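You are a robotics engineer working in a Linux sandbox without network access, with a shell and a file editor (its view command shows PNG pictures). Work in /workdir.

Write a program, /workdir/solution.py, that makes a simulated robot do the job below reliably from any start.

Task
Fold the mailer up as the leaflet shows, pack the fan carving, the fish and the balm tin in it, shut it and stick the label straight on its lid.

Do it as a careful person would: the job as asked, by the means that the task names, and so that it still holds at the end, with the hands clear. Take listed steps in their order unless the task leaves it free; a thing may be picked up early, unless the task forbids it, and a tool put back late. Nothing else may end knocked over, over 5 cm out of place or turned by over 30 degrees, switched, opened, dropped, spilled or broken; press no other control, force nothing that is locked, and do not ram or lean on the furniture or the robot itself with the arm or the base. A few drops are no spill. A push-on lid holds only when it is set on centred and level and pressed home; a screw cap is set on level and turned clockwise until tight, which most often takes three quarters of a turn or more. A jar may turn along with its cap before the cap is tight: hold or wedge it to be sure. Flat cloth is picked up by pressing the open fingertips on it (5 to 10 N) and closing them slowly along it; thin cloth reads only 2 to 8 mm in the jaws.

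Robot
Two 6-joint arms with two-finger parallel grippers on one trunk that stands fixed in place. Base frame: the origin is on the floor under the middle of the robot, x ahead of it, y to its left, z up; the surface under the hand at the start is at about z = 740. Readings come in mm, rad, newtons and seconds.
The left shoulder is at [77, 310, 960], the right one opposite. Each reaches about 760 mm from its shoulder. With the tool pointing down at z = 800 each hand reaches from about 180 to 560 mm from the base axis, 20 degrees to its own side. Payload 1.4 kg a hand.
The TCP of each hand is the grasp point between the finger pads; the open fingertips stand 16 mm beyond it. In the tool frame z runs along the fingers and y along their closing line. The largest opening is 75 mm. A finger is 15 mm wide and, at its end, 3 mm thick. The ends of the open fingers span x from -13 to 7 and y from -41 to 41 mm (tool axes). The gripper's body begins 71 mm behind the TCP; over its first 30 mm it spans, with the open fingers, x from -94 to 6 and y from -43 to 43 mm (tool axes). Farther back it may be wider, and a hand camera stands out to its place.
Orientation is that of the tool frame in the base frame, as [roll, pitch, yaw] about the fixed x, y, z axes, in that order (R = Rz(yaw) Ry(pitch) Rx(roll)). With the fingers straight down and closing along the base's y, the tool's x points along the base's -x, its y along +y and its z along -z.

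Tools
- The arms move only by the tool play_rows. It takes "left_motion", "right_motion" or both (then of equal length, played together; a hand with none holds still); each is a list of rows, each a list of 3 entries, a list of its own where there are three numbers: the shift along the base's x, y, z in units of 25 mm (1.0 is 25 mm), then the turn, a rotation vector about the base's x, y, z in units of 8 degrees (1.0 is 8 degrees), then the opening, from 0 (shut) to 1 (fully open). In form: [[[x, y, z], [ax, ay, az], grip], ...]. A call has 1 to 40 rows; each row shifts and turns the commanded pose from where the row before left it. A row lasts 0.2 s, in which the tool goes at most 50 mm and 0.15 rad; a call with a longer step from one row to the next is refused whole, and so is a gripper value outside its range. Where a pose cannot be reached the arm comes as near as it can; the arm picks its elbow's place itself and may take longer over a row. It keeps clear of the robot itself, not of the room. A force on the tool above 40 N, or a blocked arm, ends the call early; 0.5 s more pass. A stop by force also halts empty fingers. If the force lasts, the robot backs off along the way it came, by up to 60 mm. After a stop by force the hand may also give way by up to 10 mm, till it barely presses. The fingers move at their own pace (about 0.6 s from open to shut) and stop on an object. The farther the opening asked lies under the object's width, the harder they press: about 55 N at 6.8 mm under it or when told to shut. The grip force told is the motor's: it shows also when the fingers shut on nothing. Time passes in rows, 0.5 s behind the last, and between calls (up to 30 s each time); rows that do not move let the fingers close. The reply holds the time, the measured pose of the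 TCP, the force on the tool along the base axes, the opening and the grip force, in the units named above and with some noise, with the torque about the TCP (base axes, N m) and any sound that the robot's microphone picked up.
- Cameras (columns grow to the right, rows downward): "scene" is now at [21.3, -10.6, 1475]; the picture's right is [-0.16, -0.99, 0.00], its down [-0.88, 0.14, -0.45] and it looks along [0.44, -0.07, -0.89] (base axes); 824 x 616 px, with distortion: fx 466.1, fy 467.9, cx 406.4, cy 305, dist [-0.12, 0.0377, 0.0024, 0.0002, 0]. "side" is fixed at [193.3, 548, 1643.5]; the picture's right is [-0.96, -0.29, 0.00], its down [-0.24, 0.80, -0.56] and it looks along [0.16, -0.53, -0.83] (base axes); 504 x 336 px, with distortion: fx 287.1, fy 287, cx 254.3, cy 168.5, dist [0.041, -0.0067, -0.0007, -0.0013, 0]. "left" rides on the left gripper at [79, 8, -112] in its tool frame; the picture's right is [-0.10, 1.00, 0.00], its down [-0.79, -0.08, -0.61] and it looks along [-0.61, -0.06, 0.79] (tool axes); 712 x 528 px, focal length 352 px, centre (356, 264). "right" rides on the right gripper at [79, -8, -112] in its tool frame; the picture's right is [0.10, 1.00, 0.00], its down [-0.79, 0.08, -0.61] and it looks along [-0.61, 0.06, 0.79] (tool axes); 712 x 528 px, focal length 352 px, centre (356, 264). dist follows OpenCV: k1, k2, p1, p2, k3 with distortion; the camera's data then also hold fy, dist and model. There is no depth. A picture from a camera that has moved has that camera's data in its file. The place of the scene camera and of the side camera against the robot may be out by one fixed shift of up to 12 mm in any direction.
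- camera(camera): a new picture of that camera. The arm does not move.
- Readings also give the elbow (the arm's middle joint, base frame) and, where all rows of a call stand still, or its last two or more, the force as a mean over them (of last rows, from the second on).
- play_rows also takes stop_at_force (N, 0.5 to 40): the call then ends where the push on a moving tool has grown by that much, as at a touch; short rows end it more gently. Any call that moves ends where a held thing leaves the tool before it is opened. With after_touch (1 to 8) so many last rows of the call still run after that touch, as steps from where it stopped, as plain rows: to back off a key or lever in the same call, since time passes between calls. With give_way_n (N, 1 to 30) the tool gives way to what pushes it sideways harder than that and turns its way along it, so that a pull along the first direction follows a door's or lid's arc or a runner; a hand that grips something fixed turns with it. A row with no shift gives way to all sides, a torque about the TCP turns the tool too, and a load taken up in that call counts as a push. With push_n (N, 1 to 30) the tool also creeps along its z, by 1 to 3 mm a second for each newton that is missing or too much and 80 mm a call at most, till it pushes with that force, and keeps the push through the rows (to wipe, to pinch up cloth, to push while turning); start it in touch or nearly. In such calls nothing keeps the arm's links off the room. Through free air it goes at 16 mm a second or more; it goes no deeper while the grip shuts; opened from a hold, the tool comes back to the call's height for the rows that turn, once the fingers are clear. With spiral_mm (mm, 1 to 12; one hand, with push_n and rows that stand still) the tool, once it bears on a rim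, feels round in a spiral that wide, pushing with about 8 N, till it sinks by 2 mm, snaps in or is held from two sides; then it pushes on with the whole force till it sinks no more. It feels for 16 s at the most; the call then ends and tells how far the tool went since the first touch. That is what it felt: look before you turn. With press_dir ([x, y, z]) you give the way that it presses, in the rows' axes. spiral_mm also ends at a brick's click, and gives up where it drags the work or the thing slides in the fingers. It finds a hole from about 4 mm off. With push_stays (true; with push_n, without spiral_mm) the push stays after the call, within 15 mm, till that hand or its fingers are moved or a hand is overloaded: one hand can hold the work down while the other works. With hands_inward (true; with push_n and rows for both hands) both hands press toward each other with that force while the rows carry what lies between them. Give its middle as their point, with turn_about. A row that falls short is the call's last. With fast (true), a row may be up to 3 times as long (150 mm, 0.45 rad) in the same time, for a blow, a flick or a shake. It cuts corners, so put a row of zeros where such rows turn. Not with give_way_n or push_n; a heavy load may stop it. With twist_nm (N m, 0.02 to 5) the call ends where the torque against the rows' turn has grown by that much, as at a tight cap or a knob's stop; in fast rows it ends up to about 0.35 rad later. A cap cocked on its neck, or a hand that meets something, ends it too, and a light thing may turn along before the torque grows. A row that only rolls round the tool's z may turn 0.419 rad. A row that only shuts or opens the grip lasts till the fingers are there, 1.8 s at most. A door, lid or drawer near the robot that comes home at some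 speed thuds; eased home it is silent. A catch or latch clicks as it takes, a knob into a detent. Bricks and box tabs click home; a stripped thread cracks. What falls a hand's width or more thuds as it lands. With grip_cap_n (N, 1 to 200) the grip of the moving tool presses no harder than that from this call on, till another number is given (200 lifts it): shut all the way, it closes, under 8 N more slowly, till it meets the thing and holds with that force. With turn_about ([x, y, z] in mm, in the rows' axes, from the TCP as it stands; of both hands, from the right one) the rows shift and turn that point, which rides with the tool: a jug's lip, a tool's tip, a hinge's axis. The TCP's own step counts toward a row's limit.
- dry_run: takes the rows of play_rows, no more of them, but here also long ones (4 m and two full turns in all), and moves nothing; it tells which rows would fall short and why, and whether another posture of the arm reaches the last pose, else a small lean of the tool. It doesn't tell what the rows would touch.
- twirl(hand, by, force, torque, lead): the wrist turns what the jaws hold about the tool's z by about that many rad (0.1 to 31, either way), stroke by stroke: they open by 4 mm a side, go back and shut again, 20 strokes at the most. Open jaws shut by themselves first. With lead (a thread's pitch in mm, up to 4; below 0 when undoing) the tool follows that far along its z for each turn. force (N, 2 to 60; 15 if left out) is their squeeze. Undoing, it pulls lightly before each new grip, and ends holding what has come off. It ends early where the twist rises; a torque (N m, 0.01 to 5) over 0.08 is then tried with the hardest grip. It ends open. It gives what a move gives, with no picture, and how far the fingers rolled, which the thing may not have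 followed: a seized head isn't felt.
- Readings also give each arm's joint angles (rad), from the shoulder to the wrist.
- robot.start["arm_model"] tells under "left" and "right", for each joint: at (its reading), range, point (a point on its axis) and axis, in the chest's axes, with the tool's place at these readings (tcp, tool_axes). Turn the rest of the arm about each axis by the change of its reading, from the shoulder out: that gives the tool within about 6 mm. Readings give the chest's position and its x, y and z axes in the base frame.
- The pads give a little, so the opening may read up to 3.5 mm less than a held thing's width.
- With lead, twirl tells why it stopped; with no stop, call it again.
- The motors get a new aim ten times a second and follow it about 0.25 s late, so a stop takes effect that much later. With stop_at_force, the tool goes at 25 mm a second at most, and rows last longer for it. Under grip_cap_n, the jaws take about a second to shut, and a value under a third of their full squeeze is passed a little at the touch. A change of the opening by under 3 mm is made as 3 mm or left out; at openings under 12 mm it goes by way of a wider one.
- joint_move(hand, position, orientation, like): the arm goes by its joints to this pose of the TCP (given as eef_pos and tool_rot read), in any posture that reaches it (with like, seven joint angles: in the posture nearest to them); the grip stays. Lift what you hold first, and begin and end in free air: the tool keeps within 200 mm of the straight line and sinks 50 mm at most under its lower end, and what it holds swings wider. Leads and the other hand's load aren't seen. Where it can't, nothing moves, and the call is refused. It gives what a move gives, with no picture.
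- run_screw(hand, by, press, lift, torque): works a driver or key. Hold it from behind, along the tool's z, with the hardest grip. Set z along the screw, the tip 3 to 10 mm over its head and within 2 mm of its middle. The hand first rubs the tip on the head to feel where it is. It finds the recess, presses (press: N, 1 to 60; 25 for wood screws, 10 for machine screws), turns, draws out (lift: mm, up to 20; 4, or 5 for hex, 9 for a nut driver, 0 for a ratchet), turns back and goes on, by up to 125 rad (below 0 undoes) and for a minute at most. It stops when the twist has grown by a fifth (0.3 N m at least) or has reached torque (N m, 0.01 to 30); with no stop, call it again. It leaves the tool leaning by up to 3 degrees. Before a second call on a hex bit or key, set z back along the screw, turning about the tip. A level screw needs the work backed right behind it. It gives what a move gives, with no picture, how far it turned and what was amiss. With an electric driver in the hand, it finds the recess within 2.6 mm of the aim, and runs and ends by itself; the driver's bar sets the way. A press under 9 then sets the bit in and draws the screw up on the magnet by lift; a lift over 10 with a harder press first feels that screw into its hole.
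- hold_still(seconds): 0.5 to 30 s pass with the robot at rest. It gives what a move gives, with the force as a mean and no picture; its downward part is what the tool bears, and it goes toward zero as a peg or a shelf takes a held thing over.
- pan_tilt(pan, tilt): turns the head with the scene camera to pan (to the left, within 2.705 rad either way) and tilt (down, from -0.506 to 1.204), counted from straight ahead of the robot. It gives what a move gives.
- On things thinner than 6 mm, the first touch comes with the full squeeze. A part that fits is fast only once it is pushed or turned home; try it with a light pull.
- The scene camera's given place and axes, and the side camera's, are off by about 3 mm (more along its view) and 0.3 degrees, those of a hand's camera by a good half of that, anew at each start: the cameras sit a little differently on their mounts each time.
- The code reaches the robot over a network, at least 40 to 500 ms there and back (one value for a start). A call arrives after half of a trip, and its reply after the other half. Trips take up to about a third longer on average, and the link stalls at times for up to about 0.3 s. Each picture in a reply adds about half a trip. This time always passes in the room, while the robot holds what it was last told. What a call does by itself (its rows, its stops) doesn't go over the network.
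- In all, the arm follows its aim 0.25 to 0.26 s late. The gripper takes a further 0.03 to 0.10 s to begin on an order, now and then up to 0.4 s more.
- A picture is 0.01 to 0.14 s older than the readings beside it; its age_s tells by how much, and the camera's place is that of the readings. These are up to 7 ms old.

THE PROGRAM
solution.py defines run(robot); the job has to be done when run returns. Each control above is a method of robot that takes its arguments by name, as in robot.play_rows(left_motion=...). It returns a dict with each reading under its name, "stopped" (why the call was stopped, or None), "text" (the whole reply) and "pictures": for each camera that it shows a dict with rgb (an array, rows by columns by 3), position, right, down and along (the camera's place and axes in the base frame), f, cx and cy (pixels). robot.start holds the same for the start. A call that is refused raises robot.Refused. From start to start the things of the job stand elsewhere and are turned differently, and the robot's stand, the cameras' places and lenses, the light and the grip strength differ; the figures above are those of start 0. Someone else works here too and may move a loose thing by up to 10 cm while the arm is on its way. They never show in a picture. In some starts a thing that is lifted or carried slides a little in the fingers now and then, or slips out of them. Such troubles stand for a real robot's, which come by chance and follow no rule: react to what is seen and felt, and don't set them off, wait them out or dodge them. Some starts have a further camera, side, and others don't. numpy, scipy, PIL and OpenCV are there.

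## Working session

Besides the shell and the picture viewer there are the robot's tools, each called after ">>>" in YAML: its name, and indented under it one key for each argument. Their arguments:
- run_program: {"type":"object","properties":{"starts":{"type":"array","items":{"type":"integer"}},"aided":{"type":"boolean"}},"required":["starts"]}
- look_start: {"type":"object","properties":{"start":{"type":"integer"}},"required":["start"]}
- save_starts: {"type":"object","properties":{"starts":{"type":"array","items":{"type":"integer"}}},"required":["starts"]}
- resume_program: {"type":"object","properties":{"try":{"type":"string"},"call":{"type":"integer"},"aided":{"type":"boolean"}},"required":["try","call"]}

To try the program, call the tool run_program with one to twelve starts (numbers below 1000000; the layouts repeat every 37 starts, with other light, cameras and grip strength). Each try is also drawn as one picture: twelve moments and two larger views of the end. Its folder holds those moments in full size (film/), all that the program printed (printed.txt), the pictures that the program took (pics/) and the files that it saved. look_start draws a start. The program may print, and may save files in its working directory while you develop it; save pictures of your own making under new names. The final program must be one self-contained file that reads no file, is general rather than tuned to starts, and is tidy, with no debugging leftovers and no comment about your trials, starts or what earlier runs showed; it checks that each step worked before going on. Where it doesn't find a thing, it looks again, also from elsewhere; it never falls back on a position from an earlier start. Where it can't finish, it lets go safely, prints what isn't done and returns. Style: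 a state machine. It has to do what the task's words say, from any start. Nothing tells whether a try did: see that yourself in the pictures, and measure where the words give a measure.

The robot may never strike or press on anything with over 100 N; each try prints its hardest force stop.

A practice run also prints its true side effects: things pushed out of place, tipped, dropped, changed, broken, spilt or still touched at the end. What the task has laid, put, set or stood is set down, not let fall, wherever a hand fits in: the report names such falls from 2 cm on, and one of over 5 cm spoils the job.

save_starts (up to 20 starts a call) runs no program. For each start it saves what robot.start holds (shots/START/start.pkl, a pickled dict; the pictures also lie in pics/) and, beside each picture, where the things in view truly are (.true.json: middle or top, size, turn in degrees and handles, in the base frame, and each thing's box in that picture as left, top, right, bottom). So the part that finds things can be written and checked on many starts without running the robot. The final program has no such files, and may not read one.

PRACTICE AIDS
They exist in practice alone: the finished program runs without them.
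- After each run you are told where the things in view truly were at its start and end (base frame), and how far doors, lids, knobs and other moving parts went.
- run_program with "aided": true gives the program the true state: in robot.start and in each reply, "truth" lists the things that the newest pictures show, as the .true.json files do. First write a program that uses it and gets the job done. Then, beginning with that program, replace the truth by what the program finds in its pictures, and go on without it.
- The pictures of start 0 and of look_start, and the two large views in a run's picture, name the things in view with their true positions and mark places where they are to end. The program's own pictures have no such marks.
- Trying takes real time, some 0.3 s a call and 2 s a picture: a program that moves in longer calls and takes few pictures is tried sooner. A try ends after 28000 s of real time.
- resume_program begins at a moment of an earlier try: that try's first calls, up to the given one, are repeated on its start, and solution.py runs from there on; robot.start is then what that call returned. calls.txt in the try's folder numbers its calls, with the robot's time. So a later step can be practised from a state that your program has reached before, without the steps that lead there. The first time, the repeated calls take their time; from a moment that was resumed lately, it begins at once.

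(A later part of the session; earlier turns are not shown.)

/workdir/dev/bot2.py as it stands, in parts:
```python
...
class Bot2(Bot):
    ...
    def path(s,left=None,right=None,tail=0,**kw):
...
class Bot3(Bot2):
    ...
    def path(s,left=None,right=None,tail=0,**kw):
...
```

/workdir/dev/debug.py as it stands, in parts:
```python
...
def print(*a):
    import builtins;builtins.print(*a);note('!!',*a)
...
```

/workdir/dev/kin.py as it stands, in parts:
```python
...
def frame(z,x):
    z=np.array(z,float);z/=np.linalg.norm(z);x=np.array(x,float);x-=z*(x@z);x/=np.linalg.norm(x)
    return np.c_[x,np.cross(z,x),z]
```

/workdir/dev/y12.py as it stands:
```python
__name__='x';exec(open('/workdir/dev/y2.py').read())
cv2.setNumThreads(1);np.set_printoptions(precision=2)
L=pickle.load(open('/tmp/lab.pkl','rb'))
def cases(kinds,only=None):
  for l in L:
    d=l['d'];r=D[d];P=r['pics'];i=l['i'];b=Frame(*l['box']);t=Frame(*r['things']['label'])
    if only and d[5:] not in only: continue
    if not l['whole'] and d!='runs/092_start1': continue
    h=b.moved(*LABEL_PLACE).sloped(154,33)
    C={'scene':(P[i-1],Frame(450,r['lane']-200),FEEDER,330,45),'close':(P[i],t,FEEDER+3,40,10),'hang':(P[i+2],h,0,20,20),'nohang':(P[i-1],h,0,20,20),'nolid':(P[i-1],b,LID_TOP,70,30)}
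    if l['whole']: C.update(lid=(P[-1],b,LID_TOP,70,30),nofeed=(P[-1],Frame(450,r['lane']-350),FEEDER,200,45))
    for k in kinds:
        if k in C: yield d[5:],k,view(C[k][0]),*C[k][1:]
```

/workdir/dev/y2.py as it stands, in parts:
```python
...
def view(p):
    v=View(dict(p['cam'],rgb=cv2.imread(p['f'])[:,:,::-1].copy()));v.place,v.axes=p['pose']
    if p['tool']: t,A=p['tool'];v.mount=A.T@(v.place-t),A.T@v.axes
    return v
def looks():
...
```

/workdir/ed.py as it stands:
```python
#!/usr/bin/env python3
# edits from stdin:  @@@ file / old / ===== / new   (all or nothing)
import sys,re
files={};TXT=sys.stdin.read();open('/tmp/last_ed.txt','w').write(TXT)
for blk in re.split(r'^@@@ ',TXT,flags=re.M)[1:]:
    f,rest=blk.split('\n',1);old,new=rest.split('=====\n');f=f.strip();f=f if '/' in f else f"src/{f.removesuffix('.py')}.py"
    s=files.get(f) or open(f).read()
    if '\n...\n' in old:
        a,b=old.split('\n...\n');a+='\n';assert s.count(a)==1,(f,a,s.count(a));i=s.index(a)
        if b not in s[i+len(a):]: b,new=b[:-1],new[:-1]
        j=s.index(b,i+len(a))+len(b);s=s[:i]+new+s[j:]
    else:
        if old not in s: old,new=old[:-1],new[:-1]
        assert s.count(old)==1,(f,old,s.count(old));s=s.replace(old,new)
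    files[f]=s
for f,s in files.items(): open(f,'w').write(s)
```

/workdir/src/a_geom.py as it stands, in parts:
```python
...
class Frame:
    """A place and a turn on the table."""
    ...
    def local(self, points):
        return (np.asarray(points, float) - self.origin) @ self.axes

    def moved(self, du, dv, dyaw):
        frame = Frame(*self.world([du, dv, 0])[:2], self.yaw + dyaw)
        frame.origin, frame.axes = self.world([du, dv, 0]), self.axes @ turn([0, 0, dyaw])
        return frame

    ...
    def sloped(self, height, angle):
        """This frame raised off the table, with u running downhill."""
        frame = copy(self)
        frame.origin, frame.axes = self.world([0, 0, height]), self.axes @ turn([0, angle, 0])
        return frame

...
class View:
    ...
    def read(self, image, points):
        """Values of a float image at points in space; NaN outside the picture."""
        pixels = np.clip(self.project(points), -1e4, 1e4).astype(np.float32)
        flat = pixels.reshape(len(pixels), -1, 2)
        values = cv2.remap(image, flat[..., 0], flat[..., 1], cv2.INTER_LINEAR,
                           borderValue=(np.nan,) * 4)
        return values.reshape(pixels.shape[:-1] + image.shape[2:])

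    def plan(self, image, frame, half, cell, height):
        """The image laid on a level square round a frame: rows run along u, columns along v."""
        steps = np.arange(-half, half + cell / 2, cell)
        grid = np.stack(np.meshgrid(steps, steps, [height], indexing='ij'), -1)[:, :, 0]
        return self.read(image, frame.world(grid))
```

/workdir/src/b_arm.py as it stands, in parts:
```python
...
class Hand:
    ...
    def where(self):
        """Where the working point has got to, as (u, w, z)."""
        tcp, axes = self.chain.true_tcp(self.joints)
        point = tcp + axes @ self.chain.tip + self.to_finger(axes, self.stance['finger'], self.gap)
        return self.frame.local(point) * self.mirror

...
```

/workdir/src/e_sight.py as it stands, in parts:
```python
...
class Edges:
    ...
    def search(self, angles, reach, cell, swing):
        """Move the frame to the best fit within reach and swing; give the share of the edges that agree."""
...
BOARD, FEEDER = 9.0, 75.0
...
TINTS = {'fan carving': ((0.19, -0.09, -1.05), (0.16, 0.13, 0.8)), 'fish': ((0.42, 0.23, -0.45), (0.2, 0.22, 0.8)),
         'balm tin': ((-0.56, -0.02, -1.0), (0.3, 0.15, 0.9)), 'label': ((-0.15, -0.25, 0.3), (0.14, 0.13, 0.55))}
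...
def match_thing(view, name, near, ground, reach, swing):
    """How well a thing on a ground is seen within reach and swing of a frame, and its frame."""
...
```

```bash
cd /workdir && export OMP_NUM_THREADS=1; ./ed.py <<'E'
@@@ src/e_sight.py
    """Redness, yellowness and shade of each pixel, against those of the table round a frame."""
    logs = np.log(cv2.GaussianBlur(view.rgb.astype(np.float32), (0, 0), 0.7) + 4)
    image = np.dstack([logs[..., :2] - logs[..., 1:], logs[..., :2].mean(2)])
    table = view.plan(image, Frame(near.x, near.y), 200, 5, 0).reshape(-1, 3)
=====
    """Redness, yellowness and shade of each pixel, against those of the table round a frame, but for its glare."""
    rgb = cv2.GaussianBlur(view.rgb.astype(np.float32), (0, 0), 0.7)
    logs = np.log(rgb + 4)
    image = np.dstack([logs[..., :2] - logs[..., 1:], logs[..., :2].mean(2)])
    table = view.plan(np.where(rgb[..., :1] < 250, image, np.nan), Frame(near.x, near.y), 200, 5, 0).reshape(-1, 3)
E
python3 dev/y2.py > /tmp/g.txt &
cat > /tmp/c.py <<'E'
exec(open('/workdir/dev/y12.py').read())
import re
for d,k,v,near,g,reach,sw in cases(['hang']):
    if not os.path.exists(f'runs/{d}/out.txt'): continue
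    t=open(f'runs/{d}/out.txt').read();m=re.search(r'stick_label\*.*\n(?:.*NEAR.*\n)*\d+ SEE label \S+ at (\S+) (\S+) (\S+) err \[(.*?)\]',t)
    if not m: continue
    e=list(map(float,m[4].split()));ty=float(m[3])-e[2]
    s,f=match_thing(v,'label',near,g,reach,sw)
    fin=re.search(r'THING label \[(.*?)\] yaw (\S+)',t)
    print(d,'%.2f'%s,'true dev %.1f'%(ty-near.yaw),'seen dev %.1f'%(f.yaw-near.yaw),'olderr',e[2],'u,w',near.local(f.origin)[:2].round(1),'final',fin and fin.groups())
E
python3 /tmp/c.py; wait; cat /tmp/g.txt; grep -n "def fly" -A32 src/b_arm.py
```

```text
085_start0 0.59 true dev 0.1 seen dev 0.0 olderr -0.6 u,w [-22.   -3.5] final ('-12.  -21.6', '0.8')
085_start13 0.57 true dev -1.2 seen dev -1.0 olderr 1.1 u,w [-18.5  -2. ] final (' -6.3 -21. ', '-0.6')
085_start2 0.61 true dev -0.1 seen dev -1.0 olderr -0.5 u,w [-3.5 -2. ] final ('  1.6 -22.3', '-0.1')
085_start22 0.50 true dev -0.8 seen dev -3.5 olderr -0.1 u,w [-18.   -6.5] final ('-10.4 -18.3', '0.4')
085_start4 0.59 true dev -1.1 seen dev -0.5 olderr 0.3 u,w [-12.5  -1.5] final (' -3.2 -18.3', '0.9')
085_start6 0.60 true dev 2.5 seen dev 0.0 olderr -2.6 u,w [-9.5  0.5] final ('  1.2 -20.9', '1.5')
085_start7 0.56 true dev 0.4 seen dev -1.0 olderr -0.8 u,w [1.  3.5] final ('  3.1 -22. ', '0.3')
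085_start9 0.55 true dev -0.2 seen dev -0.5 olderr -0.9 u,w [-14.   1.] final (' -1.3 -18.9', '0.7')
086_start10 0.58 true dev -1.8 seen dev -1.0 olderr 0.4 u,w [-7.   1.5] final (' -1.3 -19.8', '-0.2')
086_start45 0.59 true dev -0.1 seen dev -1.0 olderr -0.4 u,w [-7.  2.] final (' -2.7 -19.3', '0.2')
086_start49 0.59 true dev -0.2 seen dev -1.0 olderr -0.4 u,w [-11.5   0.5] final (' -1.3 -21.2', '1.1')
086_start52 0.61 true dev -0.5 seen dev -0.5 olderr -0.2 u,w [-11.   4.] final (' -4.6 -21.2', '0.4')
086_start57 0.45 true dev 0.4 seen dev 0.0 olderr -0.2 u,w [-15.   6.] final (' -2.9 -19.3', '0.9')
086_start60 0.58 true dev -0.7 seen dev -1.0 olderr -0.1 u,w [-14.    1.5] final (' -1.  -22.9', '0.0')
086_start61 0.49 true dev 1.2 seen dev 0.0 olderr -1.1 u,w [-21.   2.] final (' -8.3 -19.1', '0.4')
086_start70 0.60 true dev -0.7 seen dev -0.5 olderr 0.2 u,w [-13.5   3. ] final (' -4.2 -17.3', '-0.9')
087_start11 0.58 true dev 0.1 seen dev -1.0 olderr -1.0 u,w [-17.5   1.5] final (' -6.7 -20.4', '1.7')
087_start14 0.60 true dev -3.0 seen dev -3.0 olderr -0.8 u,w [-5.6 -0.7] final (' -2.  -23.5', '0.4')
087_start25 0.62 true dev -0.3 seen dev -1.0 olderr -0.8 u,w [-8.5  3.5] final (' -0.3 -19.9', '0.7')
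087_start28 0.60 true dev -0.3 seen dev 0.0 olderr -0.6 u,w [-10.    2.5] final (' -1.1 -22.2', '0.3')
087_start31 0.59 true dev -1.2 seen dev 0.0 olderr 0.5 u,w [-17.   6.] final (' -7.2 -18.9', '-0.9')
087_start32 0.62 true dev -0.7 seen dev -0.5 olderr 0.6 u,w [-5.5  4. ] final (' -1.8 -21.9', '-0.3')
087_start34 0.49 true dev 0.0 seen dev -1.0 olderr -0.3 u,w [-10.    1.5] final (' -3.7 -18.4', '-0.6')
087_start35 0.52 true dev -0.2 seen dev -1.0 olderr -0.3 u,w [-13.5   5.5] final (' -2.3 -19.3', '-0.1')
087_start39 0.61 true dev -0.9 seen dev -3.5 olderr -2.3 u,w [-10.    2.5] final (' -1.3 -20.9', '2.8')
087_start47 0.60 true dev 1.1 seen dev -1.0 olderr -1.5 u,w [-7.5  1. ] final (' -0.5 -17.8', '1.4')
087_start53 0.48 true dev 0.1 seen dev -3.5 olderr -3.2 u,w [-12.5  -1.5] final (' -5.  -14.9', '3.4')
087_start67 0.58 true dev -1.5 seen dev -1.0 olderr 0.2 u,w [-16.   -2.5] final (' -3.1 -21.5', '0.3')
092_start1 0.58 true dev -0.2 seen dev -0.5 olderr 0.1 u,w [-8.   5.5] final None
092_start109 0.61 true dev -0.6 seen dev -1.0 olderr -0.2 u,w [-2.   2.5] final ('  2.9 -20. ', '-0.0')
092_start122 0.61 true dev 0.7 seen dev 0.0 olderr -0.4 u,w [-10.5   1. ] final ('  0.4 -20.9', '0.2')
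092_start124 0.59 true dev -0.9 seen dev -0.5 olderr 0.7 u,w [12.  4.] final (' 10.6 -19.7', '-0.6')
092_start125 0.60 true dev -3.1 seen dev -3.5 olderr -0.7 u,w [-8.5 -1.5] final (' -6.4 -20.7', '1.3')
092_start126 0.62 true dev -0.7 seen dev -1.0 olderr -2.9 u,w [-4.   4.5] final ('  1. -19.', '3.1')
092_start127 0.59 true dev 0.1 seen dev -1.0 olderr -0.5 u,w [5.5 3.5] final ('  6.3 -20.6', '1.1')
092_start128 0.50 true dev 0.2 seen dev 0.0 olderr 0.0 u,w [-11.5   3.5] final (' -1.2 -19.2', '-0.4')
092_start129 0.61 true dev 0.2 seen dev 0.0 olderr -0.1 u,w [7.  0.5] final ('  5.  -18.9', '-0.6')
092_start17 0.61 true dev -0.5 seen dev 0.0 olderr 0.8 u,w [4.5 1.5] final ('  1.2 -19.6', '-0.2')
092_start32 0.61 true dev -0.4 seen dev 0.0 olderr 0.7 u,w [-9.5  6. ] final (' -1.  -21.2', '-0.6')
092_start35 0.52 true dev -1.4 seen dev -0.5 olderr 0.5 u,w [-8.5  3. ] final (' -0.7 -18.6', '-0.1')
fan carving scene 95 score [0.57 0.61 0.68 0.69] tint [ 0.12 -0.1  -0.87] sd [0.02 0.02 0.07] min [ 0.1  -0.15 -1.05] max [ 0.2  -0.06 -0.56]
     088_start100 0.68 [-7.   0.5 -1.5] [ 0.12 -0.08 -0.9 ]
     089_start117 0.68 [-6.99  0.62 -2.  ] [ 0.11 -0.11 -0.95]
     088_start108 0.69 [-6.99  0.62 -2.  ] [ 0.13 -0.09 -0.87]
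     088_start111 0.69 [-7.   2.  -1.5] [ 0.11 -0.1  -0.91]
     084_start36 0.72 [-6.99 -0.34 -2.5 ] [ 0.13 -0.09 -0.89]
     088_start109 0.72 [-7.  -1.  -3.5] [ 0.12 -0.09 -0.84]
fan carving hover 95 score [0.45 0.69 0.76 0.79] tint [ 0.14 -0.08 -1.11] sd [0.03 0.02 0.12] min [ 0.11 -0.14 -1.26] max [ 0.25  0.02 -0.6 ]
     084_start1 0.59 [-2.32  8.93  8.  ] [ 0.22 -0.01 -0.68]
     092_start1 0.64 [-1.55  8.54  3.  ] [ 0.22 -0.01 -0.66]
     085_start2 0.65 [-1.59  7.04  3.  ] [ 0.22 -0.01 -0.84]
     089_start118 0.71 [-3.96  7.5   2.  ] [ 0.13 -0.08 -1.26]
     088_start105 0.74 [-5.91 13.    2.5 ] [ 0.22 -0.04 -0.95]
     088_start106 0.74 [-4.  10.   2.5] [ 0.13 -0.07 -1.19]
     092_start17 0.74 [-2.92  9.09  3.  ] [ 0.18 -0.05 -1.11]
     084_start22 0.74 [-1.91 13.    3.  ] [ 0.12 -0.1  -1.16]
     085_start6 0.74 [-2.59  6.95  2.5 ] [ 0.14 -0.08 -1.21]
     086_start52 0.75 [-3.55  8.54  3.  ] [ 0.15 -0.06 -1.25]
     085_start22 0.75 [-1.   12.09  3.  ] [ 0.14 -0.08 -1.24]
     092_start126 0.75 [-0.92  9.09  2.5 ] [ 0.11 -0.14 -1.23]
     087_start47 0.76 [-4.5 13.   1.5] [ 0.12 -0.1  -1.1 ]
     086_start57 0.76 [-3.5  12.04  2.5 ] [ 0.11 -0.11 -0.95]
     088_start110 0.76 [-1.91  9.    3.  ] [ 0.14 -0.06 -1.16]
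     083_start0 0.77 [-2.96 10.41 -2.  ] [ 0.11 -0.1  -1.12]
     084_start17 0.77 [-3.   10.09  5.  ] [ 0.17 -0.06 -1.1 ]
     088_start111 0.77 [-7.5  10.04  3.  ] [ 0.13 -0.08 -1.22]
     089_start120 0.78 [-6.45  7.46  3.  ] [ 0.18 -0.05 -0.99]
     083_start12 0.78 [-3.  12.  -0.5] [ 0.13 -0.1  -1.13]
     086_start60 0.78 [-1.91  9.    3.  ] [ 0.13 -0.09 -1.13]
     092_start127 0.78 [-2.   8.   2.5] [ 0.13 -0.08 -1.13]
     083_start3 0.78 [-3.  8. -2.] [ 0.14 -0.11 -1.06]
     087_start34 0.79 [-6.04 12.5   3.  ] [ 0.2  -0.04 -0.99]
     085_start14 0.79 [-3.    8.09  3.  ] [ 0.14 -0.08 -1.11]
     087_start14 0.79 [-3.41  9.05  3.  ] [ 0.13 -0.08 -1.1 ]
     088_start107 0.79 [-3.46  9.55  3.  ] [ 0.14 -0.08 -1.13]
     088_start100 0.79 [-5.91 11.    3.  ] [ 0.13 -0.08 -1.13]
     082_start31 0.79 [ 3.   9.5 -0.5] [ 0.13 -0.1  -1.11]
     085_start11 0.79 [-4.  6.  3.] [ 0.14 -0.09 -1.06]
     082_start26 0.79 [ 1.5  8.5 -0.5] [ 0.13 -0.08 -1.11]
     083_start31 0.79 [3. 9. 0.] [ 0.13 -0.09 -1.11]
     087_start11 0.79 [-3.59  7.04  3.  ] [ 0.14 -0.09 -1.06]
     085_start5 0.79 [-3.   10.09  3.  ] [ 0.16 -0.06 -1.18]
     089_start115 0.79 [-5.09 15.08  3.  ] [ 0.16 -0.07 -1.12]
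     085_start4 0.80 [-7.   12.09  3.  ] [ 0.14 -0.09 -1.17]
     087_start28 0.80 [-2.54  8.45  3.  ] [ 0.16 -0.06 -1.19]
     084_start5 0.80 [-2.45  9.46  3.  ] [ 0.15 -0.07 -1.15]
     085_start0 0.80 [-6.09 13.    2.5 ] [ 0.13 -0.09 -1.17]
     083_start26 0.80 [0. 9. 0.] [ 0.12 -0.08 -1.09]
     089_start114 0.80 [-4.96 15.59  3.  ] [ 0.13 -0.08 -1.14]
     089_start117 0.80 [-5.05  6.59  3.  ] [ 0.14 -0.08 -1.15]
     092_start32 0.81 [-6.96 17.59  3.  ] [ 0.12 -0.1  -1.16]
     087_start31 0.81 [-3.09 11.08  3.  ] [ 0.14 -0.07 -1.18]
     092_start128 0.81 [-4.04  8.5   5.  ] [ 0.15 -0.07 -1.08]
     083_start22 0.81 [ 3.  12.   0.5] [ 0.12 -0.1  -1.2 ]
     089_start121 0.81 [-3.05 10.59  3.  ] [ 0.13 -0.07 -1.11]
     088_start109 0.81 [-6.04 14.5   3.  ] [ 0.14 -0.09 -1.18]
     092_start109 0.81 [-4.  14.   2.5] [ 0.14 -0.09 -1.17]
     084_start29 0.81 [-5.46 11.55  2.5 ] [ 0.13 -0.08 -1.11]
     088_start104 0.82 [-6.45 11.46  3.  ] [ 0.13 -0.08 -1.11]
     086_start61 0.82 [-6.45  9.46  2.5 ] [ 0.14 -0.07 -1.14]
     086_start49 0.82 [-5.09  7.08  3.  ] [ 0.15 -0.08 -1.08]
     084_start27 0.82 [-3.    8.09  5.  ] [ 0.15 -0.07 -1.04]
     087_start32 0.82 [-6.96 15.59  3.  ] [ 0.12 -0.1  -1.15]
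     089_start123 0.82 [-1.    8.09  3.  ] [ 0.16 -0.06 -1.08]
     087_start35 0.83 [-7.05 10.59  5.  ] [ 0.17 -0.06 -0.96]
     092_start124 0.83 [-1.59  7.04  3.  ] [ 0.16 -0.07 -1.06]
     083_start17 0.83 [0.5 8.  1. ] [ 0.15 -0.08 -1.05]
     086_start45 0.83 [-3.59 17.04  3.  ] [ 0.13 -0.1  -1.15]
     086_start10 0.83 [-2.45  9.46  3.  ] [ 0.14 -0.07 -1.07]
     085_start7 0.84 [-2.92  7.09  2.5 ] [ 0.15 -0.08 -1.15]
     085_start9 0.84 [-4.54 10.45  3.  ] [ 0.15 -0.07 -1.12]
     087_start53 0.84 [-4.04 12.5   3.  ] [ 0.13 -0.07 -1.05]
     084_start63 0.84 [-3.41 11.05  3.  ] [ 0.14 -0.09 -1.1 ]
     088_start102 0.85 [-2.59 12.95  3.  ] [ 0.15 -0.08 -1.11]
     092_start35 0.85 [-5.96  9.5   3.  ] [ 0.17 -0.06 -0.93]
     088_start103 0.85 [-11.05  14.59   3.  ] [ 0.13 -0.09 -1.09]
     092_start125 0.87 [-4.09 13.    3.  ] [ 0.15 -0.07 -1.07]
fan carving low 90 score [0.35 0.61 0.71 0.74] tint [ 0.15 -0.06 -1.3 ] sd [0.03 0.03 0.17] min [ 0.12 -0.1  -1.6 ] max [ 0.26  0.04 -0.64]
     092_start122 0.35 [-2.63  7.45  1.5 ] [ 0.26  0.04 -0.64]
     084_start1 0.49 [-2.26  9.48 10.5 ] [ 0.23  0.   -0.68]
     085_start2 0.57 [-0.67  7.95  2.5 ] [ 0.24  0.03 -0.92]
     092_start1 0.61 [-1.46  9.55  3.  ] [ 0.23  0.   -0.73]
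     089_start118 0.62 [-3.5  10.04  3.  ] [ 0.14 -0.03 -1.6 ]
     092_start17 0.65 [-4.04 10.5   5.5 ] [ 0.19 -0.01 -1.51]
     089_start116 0.65 [-4.   6.   1.5] [ 0.15 -0.05 -1.6 ]
     084_start22 0.66 [-2.45 15.46  3.  ] [ 0.15 -0.07 -1.53]
     088_start106 0.66 [-4.96 11.59  2.5 ] [ 0.16 -0.02 -1.45]
     085_start22 0.67 [-1.55 14.54  3.  ] [ 0.14 -0.07 -1.53]
     088_start110 0.68 [-0.83  8.09  3.  ] [ 0.15 -0.04 -1.35]
     086_start52 0.68 [-3.46  9.55  3.  ] [ 0.14 -0.06 -1.49]
     088_start111 0.68 [-7.5  10.04  3.  ] [ 0.16 -0.04 -1.54]
     085_start6 0.69 [-1.96  7.5   2.5 ] [ 0.16 -0.06 -1.43]
     088_start105 0.69 [-7.96 13.5   3.  ] [ 0.23 -0.01 -1.  ]
     083_start0 0.69 [-1.59 10.96 -3.  ] [ 0.12 -0.09 -1.31]
     087_start47 0.70 [-4.45 15.46  2.  ] [ 0.14 -0.07 -1.38]
     089_start115 0.71 [-5.13 17.58  4.  ] [ 0.18 -0.04 -1.28]
     085_start0 0.72 [-7.46 13.55  4.  ] [ 0.15 -0.05 -1.48]
     083_start31 0.72 [ 4.5 11.  -1.5] [ 0.14 -0.08 -1.31]
     088_start109 0.72 [-6.5  15.96  3.  ] [ 0.14 -0.06 -1.48]
     088_start100 0.72 [-5.59 13.04  5.5 ] [ 0.13 -0.06 -1.35]
     085_start4 0.73 [-7.   14.09  4.  ] [ 0.14 -0.07 -1.41]
     084_start5 0.73 [-3.5  10.04  3.  ] [ 0.16 -0.03 -1.4 ]
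     088_start107 0.73 [-3.5  10.04  3.  ] [ 0.14 -0.07 -1.36]
     083_start26 0.73 [ 0.5 10.5  0. ] [ 0.13 -0.07 -1.29]
     092_start109 0.73 [-5.05 14.59  3.  ] [ 0.15 -0.06 -1.41]
     086_start60 0.74 [-3.5  12.04  3.  ] [ 0.13 -0.08 -1.35]
     087_start31 0.74 [-4.04 12.5   4.  ] [ 0.16 -0.05 -1.41]
     089_start114 0.74 [-6.5  15.96  3.  ] [ 0.13 -0.06 -1.34]
     083_start22 0.74 [ 3. 13.  0.] [ 0.13 -0.09 -1.42]
     083_start17 0.74 [-0.  9.  1.] [ 0.16 -0.06 -1.29]
     087_start28 0.74 [-2.5   9.96  3.  ] [ 0.17 -0.04 -1.41]
     087_start14 0.74 [-4.09  9.    5.  ] [ 0.14 -0.06 -1.3 ]
     085_start14 0.74 [-4.13  9.49  5.  ] [ 0.15 -0.06 -1.3 ]
     085_start5 0.74 [-3.59 11.04  3.  ] [ 0.17 -0.05 -1.4 ]
     092_start32 0.74 [-9.09 19.08  4.  ] [ 0.13 -0.08 -1.36]
     089_start119 0.75 [-4.54  6.45  3.  ] [ 0.15 -0.06 -1.31]
     092_start127 0.75 [-4. 10.  3.] [ 0.15 -0.06 -1.32]
     087_start34 0.75 [-6. 14.  3.] [ 0.21 -0.02 -1.03]
     087_start32 0.76 [-8.63 17.45  4.  ] [ 0.13 -0.08 -1.35]
     083_start12 0.76 [-3.  14.5 -2. ] [ 0.14 -0.09 -1.22]
     089_start117 0.76 [-5.41  7.05  3.  ] [ 0.14 -0.07 -1.31]
     084_start29 0.76 [-7.96 11.5   3.  ] [ 0.15 -0.06 -1.35]
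     085_start11 0.76 [-3.96  7.5   3.  ] [ 0.14 -0.08 -1.23]
     084_start17 0.76 [-3.   12.09  5.5 ] [ 0.14 -0.06 -1.31]
     087_start11 0.76 [-3.59  7.04  3.  ] [ 0.14 -0.08 -1.23]
     083_start3 0.76 [-1.5   9.96 -3.  ] [ 0.19 -0.05 -1.02]
     089_start120 0.76 [-5.05  6.59  3.  ] [ 0.2  -0.03 -1.25]
     086_start57 0.76 [-4.45 11.46  2.5 ] [ 0.12 -0.1  -1.2 ]
     092_start128 0.77 [-5.   10.09  6.5 ] [ 0.17 -0.04 -1.27]
     089_start121 0.77 [-3.5  12.04  4.  ] [ 0.14 -0.06 -1.3 ]
     088_start104 0.77 [-7.96 13.5   4.  ] [ 0.14 -0.07 -1.32]
     084_start63 0.77 [-4.59 10.95  3.  ] [ 0.14 -0.07 -1.26]
     085_start9 0.78 [-5.09 11.08  4.  ] [ 0.17 -0.04 -1.3 ]
     086_start49 0.78 [-4.5   7.96  3.  ] [ 0.16 -0.06 -1.26]
     086_start45 0.78 [-6.09 17.    5.  ] [ 0.13 -0.09 -1.28]
     088_start101 0.78 [0.59 9.05 5.5 ] [ 0.15 -0.06 -1.25]
     086_start61 0.78 [-6.96 11.59  3.  ] [ 0.14 -0.06 -1.25]
     087_start53 0.79 [-6. 14.  5.] [ 0.15 -0.06 -1.2 ]
     084_start27 0.79 [-3.59 11.04  5.5 ] [ 0.16 -0.05 -1.21]
     092_start124 0.80 [-2.04  8.5   5.  ] [ 0.17 -0.05 -1.22]
     089_start123 0.81 [-2.59  8.95  3.  ] [ 0.16 -0.05 -1.18]
     086_start10 0.81 [-4.04 10.5   3.  ] [ 0.14 -0.06 -1.21]
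     085_start7 0.81 [-3.55  6.54  2.5 ] [ 0.18 -0.06 -1.3 ]
     087_start35 0.82 [-7.   12.09  5.  ] [ 0.17 -0.05 -1.06]
     088_start102 0.82 [-2.45 13.46  3.  ] [ 0.16 -0.06 -1.23]
     092_start35 0.82 [-6.54 10.45  3.  ] [ 0.17 -0.05 -1.08]
     092_start125 0.82 [-5.46 13.55  5.5 ] [ 0.17 -0.05 -1.24]
     092_start126 0.82 [-3.41 11.05  3.  ] [ 0.12 -0.09 -1.29]
     088_start103 0.83 [-11.59  15.04   4.  ] [ 0.14 -0.07 -1.21]
fish scene 95 score [0.44 0.66 0.69 0.71] tint [ 0.38  0.19 -0.28] sd [0.02 0.02 0.06] min [ 0.24  0.16 -0.39] max [0.43 0.26 0.07]
fish hover 92 score [0.65 0.67 0.84 0.86] tint [ 0.42  0.23 -0.49] sd [0.13 0.11 0.09] min [-0.25 -0.29 -0.59] max [ 0.46  0.34 -0.09]
     092_start1 0.65 [ 0.5  7.  -0.5] [ 0.4   0.33 -0.09]
     084_start1 0.65 [-0.5  7.  -0.5] [ 0.4   0.34 -0.1 ]
     083_start3 0.65 [-4.  7. -1.] [ 0.45  0.31 -0.33]
     082_start26 0.68 [-120.35  -26.61   16.5 ] [-0.25 -0.27 -0.57]
     087_start34 0.75 [64.75  2.61 10.  ] [-0.24 -0.27 -0.43]
     089_start120 0.78 [-6.5  8.   0. ] [ 0.43  0.3  -0.28]
     085_start2 0.79 [45.5   7.96  5.  ] [-0.22 -0.29 -0.54]
     084_start17 0.80 [-3.   7.5  0.5] [ 0.45  0.25 -0.51]
     092_start17 0.81 [-3.   7.5  0.5] [ 0.44  0.25 -0.5 ]
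     088_start105 0.82 [-6.  13.5 -0.5] [ 0.44  0.29 -0.41]
     092_start126 0.82 [25.  -3.   0.5] [-0.2  -0.28 -0.5 ]
     088_start106 0.82 [-3.   9.5 -0.5] [ 0.42  0.24 -0.53]
     086_start52 0.83 [-5.   8.   0.5] [ 0.43  0.25 -0.57]
     088_start111 0.83 [-8.   8.   0.5] [ 0.42  0.22 -0.58]
     085_start13 0.83 [-4.5  6.   0.5] [ 0.43  0.23 -0.58]
     083_start0 0.84 [-4.5 10.5 -0.5] [ 0.43  0.22 -0.54]
     087_start28 0.84 [-1.5  9.  -0.5] [ 0.44  0.24 -0.53]
     089_start115 0.84 [-3.  12.5  0. ] [ 0.43  0.26 -0.47]
     089_start116 0.84 [-5.5  6.   0. ] [ 0.42  0.23 -0.58]
     088_start109 0.84 [-4.  12.5  0. ] [ 0.42  0.22 -0.51]
     087_start31 0.84 [-3.  10.5  0. ] [ 0.43  0.23 -0.53]
     082_start31 0.84 [-2. 10.  0.] [ 0.43  0.23 -0.52]
     092_start127 0.85 [-2.   7.5  0. ] [ 0.43  0.22 -0.5 ]
     083_start31 0.85 [-2. 11.  0.] [ 0.43  0.23 -0.53]
     092_start109 0.85 [-2.5 12.   0. ] [ 0.42  0.23 -0.5 ]
     085_start4 0.85 [-6.5 12.   0. ] [ 0.42  0.23 -0.53]
     085_start0 0.85 [-5.  10.5 -0.5] [ 0.42  0.22 -0.53]
     085_start5 0.85 [-2.  7.  0.] [ 0.43  0.24 -0.49]
     085_start7 0.85 [-4.5  7.  -1. ] [ 0.45  0.25 -0.52]
     088_start110 0.85 [-4.5  9.5  0.5] [ 0.42  0.25 -0.52]
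     084_start22 0.85 [ 0.  12.5 -1. ] [ 0.42  0.23 -0.57]
     085_start14 0.85 [-4.5  7.5  1. ] [ 0.42  0.23 -0.49]
     085_start22 0.85 [ 0.5 12.5 -1. ] [ 0.42  0.22 -0.56]
     086_start60 0.86 [-2.5  9.   0.5] [ 0.41  0.22 -0.47]
     089_start119 0.86 [-6.  5.  0.] [ 0.42  0.24 -0.55]
     087_start14 0.86 [-4.5  7.5  0.5] [ 0.42  0.22 -0.48]
     082_start21 0.86 [-6.5  3.5  0. ] [ 0.42  0.22 -0.56]
     088_start107 0.86 [-1.5 10.5  0. ] [ 0.41  0.22 -0.49]
     087_start47 0.86 [-3.5 14.  -1. ] [ 0.41  0.21 -0.47]
     083_start21 0.86 [-6.   4.5  0. ] [ 0.43  0.22 -0.55]
     083_start12 0.86 [-4.5 13.5 -0.5] [ 0.42  0.22 -0.5 ]
     083_start20 0.87 [-3.   7.  -0.5] [ 0.43  0.23 -0.51]
     082_start20 0.87 [-3.  7.  0.] [ 0.43  0.22 -0.51]
     088_start102 0.87 [ 0.5 11.5 -0.5] [ 0.43  0.25 -0.41]
     087_start32 0.87 [-4.5 15.   0. ] [ 0.43  0.23 -0.48]
     089_start114 0.87 [-2.  12.5  0. ] [ 0.41  0.23 -0.49]
     088_start100 0.87 [-6. 10.  0.] [ 0.41  0.23 -0.52]
     083_start8 0.87 [-4.5  7.   0.5] [ 0.42  0.24 -0.52]
     084_start29 0.88 [-4.5  9.  -0.5] [ 0.42  0.23 -0.5 ]
     086_start61 0.88 [-6.5  9.  -0.5] [ 0.41  0.23 -0.49]
     085_start11 0.88 [-5.5  7.   0. ] [ 0.43  0.23 -0.47]
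     086_start57 0.88 [-1.  12.  -0.5] [ 0.4   0.2  -0.46]
     092_start32 0.88 [-4.5 16.   0. ] [ 0.43  0.23 -0.47]
     082_start8 0.88 [-4.   7.5  0. ] [ 0.42  0.24 -0.51]
     085_start9 0.89 [-3.5 10.5  0. ] [ 0.42  0.24 -0.46]
     084_start63 0.89 [-4.  10.  -0.5] [ 0.43  0.25 -0.51]
     092_start125 0.89 [-3. 11.  1.] [ 0.42  0.24 -0.42]
     089_start123 0.89 [-1.   8.5 -0.5] [ 0.42  0.25 -0.45]
     088_start104 0.89 [-6.5  9.   0.5] [ 0.41  0.22 -0.49]
     084_start27 0.89 [-2.   8.   0.5] [ 0.41  0.24 -0.4 ]
     087_start11 0.89 [-5.5  7.5  0. ] [ 0.42  0.22 -0.46]
     092_start128 0.89 [-4.   7.5  0.5] [ 0.42  0.24 -0.47]
     089_start121 0.89 [-2.5 10.   0. ] [ 0.42  0.23 -0.46]
     088_start108 0.89 [-6.5  6.   0.5] [ 0.42  0.24 -0.52]
     086_start10 0.89 [-3.5  9.   0. ] [ 0.42  0.23 -0.46]
     089_start117 0.89 [-6.  7.  0.] [ 0.43  0.23 -0.52]
     086_start49 0.90 [-5.   7.  -0.5] [ 0.43  0.25 -0.49]
     092_start35 0.90 [-6.  10.5  0. ] [ 0.42  0.27 -0.39]
     087_start25 0.90 [-4.5  5.5 -0.5] [ 0.41  0.22 -0.52]
     087_start35 0.90 [-6. 10.  0.] [ 0.42  0.27 -0.39]
     087_start53 0.91 [-1.  10.5  0. ] [ 0.41  0.24 -0.4 ]
     086_start45 0.91 [-0.5 12.5  0.5] [ 0.41  0.23 -0.45]
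     088_start103 0.91 [-9. 13.  0.] [ 0.41  0.25 -0.48]
fish low 84 score [0.54 0.64 0.81 0.84] tint [ 0.45  0.29 -0.8 ] sd [0.08 0.07 0.18] min [-0.24 -0.27 -1.07] max [ 0.51  0.41 -0.09]
     083_start3 0.54 [-4.5  5.5 -1. ] [ 0.51  0.41 -0.46]
     088_start105 0.75 [-5.  11.5 -1. ] [ 0.48  0.35 -0.52]
     086_start52 0.75 [-4.  6.  1.] [ 0.46  0.35 -1.04]
     087_start28 0.77 [-1.   7.  -0.5] [ 0.48  0.33 -0.88]
     088_start108 0.77 [67.65  9.28  8.5 ] [-0.24 -0.27 -0.73]
     089_start115 0.78 [-1.5 10.   0. ] [ 0.48  0.33 -0.65]
     083_start31 0.80 [-2.5  8.5  0. ] [ 0.45  0.29 -0.86]
     085_start22 0.81 [ 1.5 10.5 -1. ] [ 0.43  0.27 -0.96]
     084_start22 0.81 [ 1.  11.5 -1. ] [ 0.43  0.27 -0.93]
     088_start111 0.81 [-7.5  6.5  0.5] [ 0.45  0.29 -1.  ]
     083_start0 0.81 [-4. 10. -1.] [ 0.44  0.26 -0.82]
     088_start106 0.81 [-2.   8.5 -0.5] [ 0.45  0.31 -0.88]
     083_start12 0.81 [-3.5 11.  -0.5] [ 0.44  0.27 -0.75]
     087_start31 0.82 [-2.5  9.   0. ] [ 0.46  0.29 -0.88]
     092_start109 0.82 [-1.  11.5  0. ] [ 0.45  0.27 -0.83]
     088_start109 0.82 [-2.5 12.   0. ] [ 0.45  0.27 -0.88]
     088_start110 0.82 [-3.  7.  0.] [ 0.45  0.31 -0.83]
     085_start0 0.83 [-4.5  8.5 -0.5] [ 0.45  0.27 -0.91]
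     088_start107 0.84 [-1.5  8.5  0. ] [ 0.44  0.26 -0.89]
     085_start4 0.84 [-4.5  9.5  0. ] [ 0.45  0.26 -0.88]
     086_start60 0.84 [-2.  9.  0.] [ 0.44  0.26 -0.82]
     089_start114 0.85 [-2.  10.5  0. ] [ 0.45  0.28 -0.82]
     084_start63 0.86 [-3.5  6.5 -0.5] [ 0.45  0.3  -0.73]
     088_start100 0.86 [-5.5  8.   0. ] [ 0.45  0.28 -0.81]
     088_start102 0.86 [ 1.  10.  -0.5] [ 0.47  0.31 -0.62]
     085_start9 0.86 [-2.5  7.5  0. ] [ 0.47  0.3  -0.76]
     085_start11 0.86 [-4.  6.  0.] [ 0.44  0.29 -0.74]
     084_start29 0.87 [-5.   7.  -0.5] [ 0.44  0.28 -0.83]
     087_start47 0.87 [-2.  12.5 -1. ] [ 0.42  0.23 -0.74]
     092_start32 0.87 [-2.5 15.5  0. ] [ 0.43  0.26 -0.77]
     086_start61 0.87 [-5.   8.5 -0.5] [ 0.45  0.28 -0.83]
     087_start32 0.87 [-2.5 14.   0. ] [ 0.43  0.26 -0.75]
     087_start11 0.87 [-4.5  6.  -0.5] [ 0.44  0.29 -0.74]
     084_start17 0.87 [-1.   7.   0.5] [ 0.45  0.3  -0.81]
     088_start104 0.88 [-5.5  7.5  0.5] [ 0.43  0.27 -0.82]
     089_start117 0.88 [-5.   5.5  0. ] [ 0.43  0.27 -0.8 ]
     087_start35 0.88 [-4.5  8.   0. ] [ 0.46  0.31 -0.53]
     089_start121 0.89 [-1.5  7.   0. ] [ 0.44  0.28 -0.79]
     092_start35 0.89 [-4.5  7.5  0. ] [ 0.46  0.3  -0.51]
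     087_start53 0.90 [-1.   8.5  0. ] [ 0.45  0.28 -0.61]
     086_start45 0.90 [ 0. 10.  0.] [ 0.43  0.26 -0.7 ]
     088_start103 0.90 [-8.5 10.5  0. ] [ 0.44  0.29 -0.67]
     092_start125 0.90 [-2.5  8.   1. ] [ 0.46  0.28 -0.6 ]
     086_start57 0.90 [-1.   9.5 -0.5] [ 0.43  0.24 -0.76]
balm tin scene 95 score [0.6  0.64 0.7  0.73] tint [-0.39 -0.08 -0.44] sd [0.02 0.01 0.07] min [-0.45 -0.11 -0.58] max [-0.35 -0.04 -0.16]
balm tin hover 90 score [0.68 0.77 0.82 0.85] tint [-0.38 -0.02 -0.9 ] sd [0.11 0.03 0.19] min [-0.72 -0.28 -1.33] max [-0.24  0.07 -0.38]
     085_start4 0.78 [47.5 -5.   0. ] [-0.24 -0.28 -0.75]
     088_start103 0.79 [-8.5  6.   0. ] [-0.72 -0.03 -1.14]
     084_start63 0.80 [-5.  6.  0.] [-0.6  -0.02 -1.15]
     088_start100 0.82 [-7.  7.  0.] [-0.57 -0.02 -1.16]
     085_start0 0.83 [-4.5  5.5  0. ] [-0.35 -0.02 -0.87]
     088_start111 0.83 [-8.   5.5  0. ] [-0.6  -0.   -1.31]
     087_start47 0.85 [-2.5  7.5  0. ] [-0.36 -0.04 -0.94]
     086_start61 0.86 [-5.5  4.5  0. ] [-0.58 -0.01 -1.14]
     092_start32 0.86 [-3.   6.5  0. ] [-0.44 -0.02 -1.07]
     088_start105 0.86 [-6.   5.5  0. ] [-0.65 -0.01 -1.2 ]
     084_start29 0.86 [-5.  5.  0.] [-0.49 -0.02 -1.06]
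balm tin low 86 score [0.45 0.54 0.61 0.64] tint [-0.44 -0.01 -1.07] sd [0.12 0.05 0.21] min [-0.76 -0.27 -1.44] max [-0.23  0.09 -0.4 ]
     089_start118 0.45 [ 57.5 -22.5   0. ] [-0.23 -0.25 -0.92]
     084_start36 0.59 [ 46.  -27.5   0. ] [-0.24 -0.26 -0.71]
     088_start103 0.60 [-9.   4.5  0. ] [-0.76 -0.02 -1.2 ]
     088_start111 0.61 [-8.  4.  0.] [-0.64  0.02 -1.44]
     088_start100 0.66 [-7.   5.5  0. ] [-0.63 -0.01 -1.25]
     086_start61 0.67 [-5.5  4.5  0. ] [-0.63 -0.01 -1.25]
     088_start105 0.80 [-6.5  3.5  0. ] [-0.65  0.   -1.27]
     087_start14 0.82 [62.5 10.   0. ] [-0.24 -0.27 -0.78]
214:    def fly(self, frame, **stance):
215-        """Go by the joints, through free air, to a stance in a frame."""
216-        stance = {**self.PLAIN, **stance}
217-        start, way = self.wanted, self.joints_at(frame, stance) - self.wanted
218-        count = int(np.abs(way * [1.6, 1.6, 1.6, 1, 1, 1]).max() / 7) + 1
219-        shares = np.r_[np.arange(1, count), count - 0.3, count] / count
220-        self.play([(start + way * share, stance['gap'], np.zeros(3)) for share in shares])
221-        self.frame, self.stance = frame, stance
222-        if self.unsure and np.linalg.norm(self.tcp - self.chain.links(self.wanted)[2]) > 3.5:
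223-            self.command = self.chain.links(self.joints + self.lead)[2:]
224-            self.go(settle=1)
225-        self.unsure = False
226-
227-    def refer(self, frame):
228-        """Give the present stance in another frame."""
229-        point = self.frame.world(self.mirror * [self.stance[key] for key in 'uwz'])
230-        u, w, _ = frame.local(point) * self.mirror
231-        heading = self.stance['heading'] + self.side * ((frame.yaw - self.frame.yaw + 180) % 360 - 180)
232-        self.frame, self.stance = frame, dict(self.stance, u=u, w=w, heading=heading)
233-
234-    def carry(self, frame, both=False, speed=12):
235-        """Keep the stance, or those of both hands, while its frame moves to another place."""
236-        count = int(np.linalg.norm([*(frame.origin - self.frame.origin), 3 * (frame.yaw - self.frame.yaw)]) / speed) + 1
237-        frames = [self.frame.toward(frame, share) for share in np.arange(1, count + 1) / count]
238-        hands = (self, self.other)[:1 + both]
239-        self.play(*[[hand.step(each, hand.stance) for each in frames] for hand in hands])
240-        for hand in hands:
241-            hand.frame = frame
242-
243-    def park(self):
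244-        if not self.parked:
245-            self.fly(Frame(), u=300, w=450, z=180, heading=-20, gap=self.asked_gap)
246-            self.parked = True
```

```bash
cd /workdir && export OMP_NUM_THREADS=1; cat > /tmp/c.py <<'E'
exec(open('/workdir/dev/y12.py').read())
import re
R=[]
for d,k,v,near,g,reach,sw in cases(['hang']):
    if not os.path.exists(f'runs/{d}/out.txt'): continue
    t=open(f'runs/{d}/out.txt').read();m=re.search(r'stick_label\*.*\n(?:.*NEAR.*\n)*\d+ SEE label \S+ at (\S+) (\S+) (\S+) err \[(.*?)\]',t)
    if not m: continue
    e=list(map(float,m[4].split()));ty=float(m[3])-e[2];spot=Frame(near.x,near.y,near.yaw)
    row={}
    for z in (134,144,154,164):
        for sl in (20,27,33,40):
            s,f=match_thing(v,'label',spot.moved((154-z)*.55-8,0,0).sloped(z,sl),0,20,10);row[z,sl]=s,f.yaw-ty
    R.append(row)
for k in R[0]:
    a=np.array([r[k] for r in R]);print(k,'score %.2f min %.2f err mean %.2f sd %.2f max %.1f'%(a[:,0].mean(),a[:,0].min(),a[:,1].mean(),a[:,1].std(),abs(a[:,1]).max()))
a=np.array([max(r.values()) for r in R]);print('best',a[:,0].min(),a[:,1].mean(),a[:,1].std(),abs(a[:,1]).max())
E
cat > /tmp/d.py <<'E'
__name__='x';exec(open('/workdir/dev/y2.py').read())
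cv2.setNumThreads(1)
C=[(d,kind,view(p),t) for d,n,kind,p,t in looks() if n=='fan carving' and d[5:] in('092_start122','089_start122','084_start1','085_start2','089_start118','089_start116','092_start126','088_start105','084_start22','087_start34','086_start57','088_start100')]
for T in ((0.19,-0.09,-1.05),(0.16,0.13,0.8)),((0.2,-0.06,-1.05),(0.16,0.14,0.8)),((0.2,-0.06,-1.1),(0.16,0.16,0.85)):
    TINTS['fan carving']=T
    for kind in('scene','hover','low'):
        print(T,kind,np.round(sorted(match_thing(v,'fan carving',t,BOARD,20,10)[0] for d,k,v,t in C if k==kind),2).tolist())
E
python3 /tmp/d.py > /tmp/d.txt & python3 /tmp/c.py; wait; cat /tmp/d.txt | sed -E 's/([0-9]\.[0-9]{2})[0-9]+/\1/g'
```

```text
(134, 20) score 0.46 min 0.38 err mean -0.84 sd 1.52 max 3.6
(134, 27) score 0.52 min 0.42 err mean -0.67 sd 1.10 max 2.5
(134, 33) score 0.61 min 0.49 err mean -0.36 sd 0.77 max 2.5
(134, 40) score 0.59 min 0.44 err mean -0.21 sd 0.83 max 2.6
(144, 20) score 0.46 min 0.38 err mean -0.82 sd 1.37 max 3.6
(144, 27) score 0.52 min 0.43 err mean -0.66 sd 1.11 max 3.6
(144, 33) score 0.61 min 0.49 err mean -0.34 sd 0.77 max 2.5
(144, 40) score 0.62 min 0.47 err mean -0.17 sd 0.78 max 2.5
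(154, 20) score 0.46 min 0.37 err mean -0.84 sd 1.74 max 3.6
(154, 27) score 0.52 min 0.41 err mean -0.62 sd 1.20 max 3.6
(154, 33) score 0.60 min 0.47 err mean -0.50 sd 0.93 max 3.6
(154, 40) score 0.62 min 0.50 err mean -0.10 sd 0.77 max 2.0
(164, 20) score 0.44 min 0.36 err mean -1.12 sd 1.80 max 4.0
(164, 27) score 0.50 min 0.39 err mean -0.72 sd 1.52 max 3.6
(164, 33) score 0.57 min 0.44 err mean -0.59 sd 1.06 max 3.6
(164, 40) score 0.62 min 0.49 err mean -0.10 sd 0.83 max 2.0
best 0.5269615054130554 -0.09840277777777762 0.7901776658665184 2.0
((0.19, -0.09, -1.05), (0.16, 0.13, 0.8)) scene [0.61, 0.62, 0.67, 0.67, 0.68, 0.68, 0.68, 0.68, 0.68, 0.70, 0.72, 0.72]
((0.19, -0.09, -1.05), (0.16, 0.13, 0.8)) hover [0.44, 0.44, 0.58, 0.64, 0.70, 0.74, 0.74, 0.74, 0.75, 0.75, 0.79, 0.79]
((0.19, -0.09, -1.05), (0.16, 0.13, 0.8)) low [0.34, 0.49, 0.5, 0.56, 0.62, 0.64, 0.66, 0.68, 0.72, 0.75, 0.75, 0.81]
((0.2, -0.06, -1.05), (0.16, 0.14, 0.8)) scene [0.62, 0.62, 0.62, 0.62, 0.63, 0.64, 0.66, 0.67, 0.68, 0.68, 0.68, 0.68]
((0.2, -0.06, -1.05), (0.16, 0.14, 0.8)) hover [0.51, 0.52, 0.66, 0.67, 0.68, 0.69, 0.70, 0.72, 0.74, 0.76, 0.81, 0.83]
((0.2, -0.06, -1.05), (0.16, 0.14, 0.8)) low [0.5, 0.62, 0.62, 0.63, 0.64, 0.66, 0.68, 0.68, 0.72, 0.79, 0.80, 0.82]
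((0.2, -0.06, -1.1), (0.16, 0.16, 0.85)) scene [0.62, 0.62, 0.63, 0.63, 0.64, 0.64, 0.66, 0.68, 0.68, 0.68, 0.68, 0.68]
((0.2, -0.06, -1.1), (0.16, 0.16, 0.85)) hover [0.52, 0.55, 0.68, 0.69, 0.70, 0.70, 0.73, 0.74, 0.75, 0.79, 0.81, 0.85]
((0.2, -0.06, -1.1), (0.16, 0.16, 0.85)) low [0.51, 0.62, 0.66, 0.67, 0.68, 0.68, 0.69, 0.72, 0.74, 0.79, 0.81, 0.83]
```

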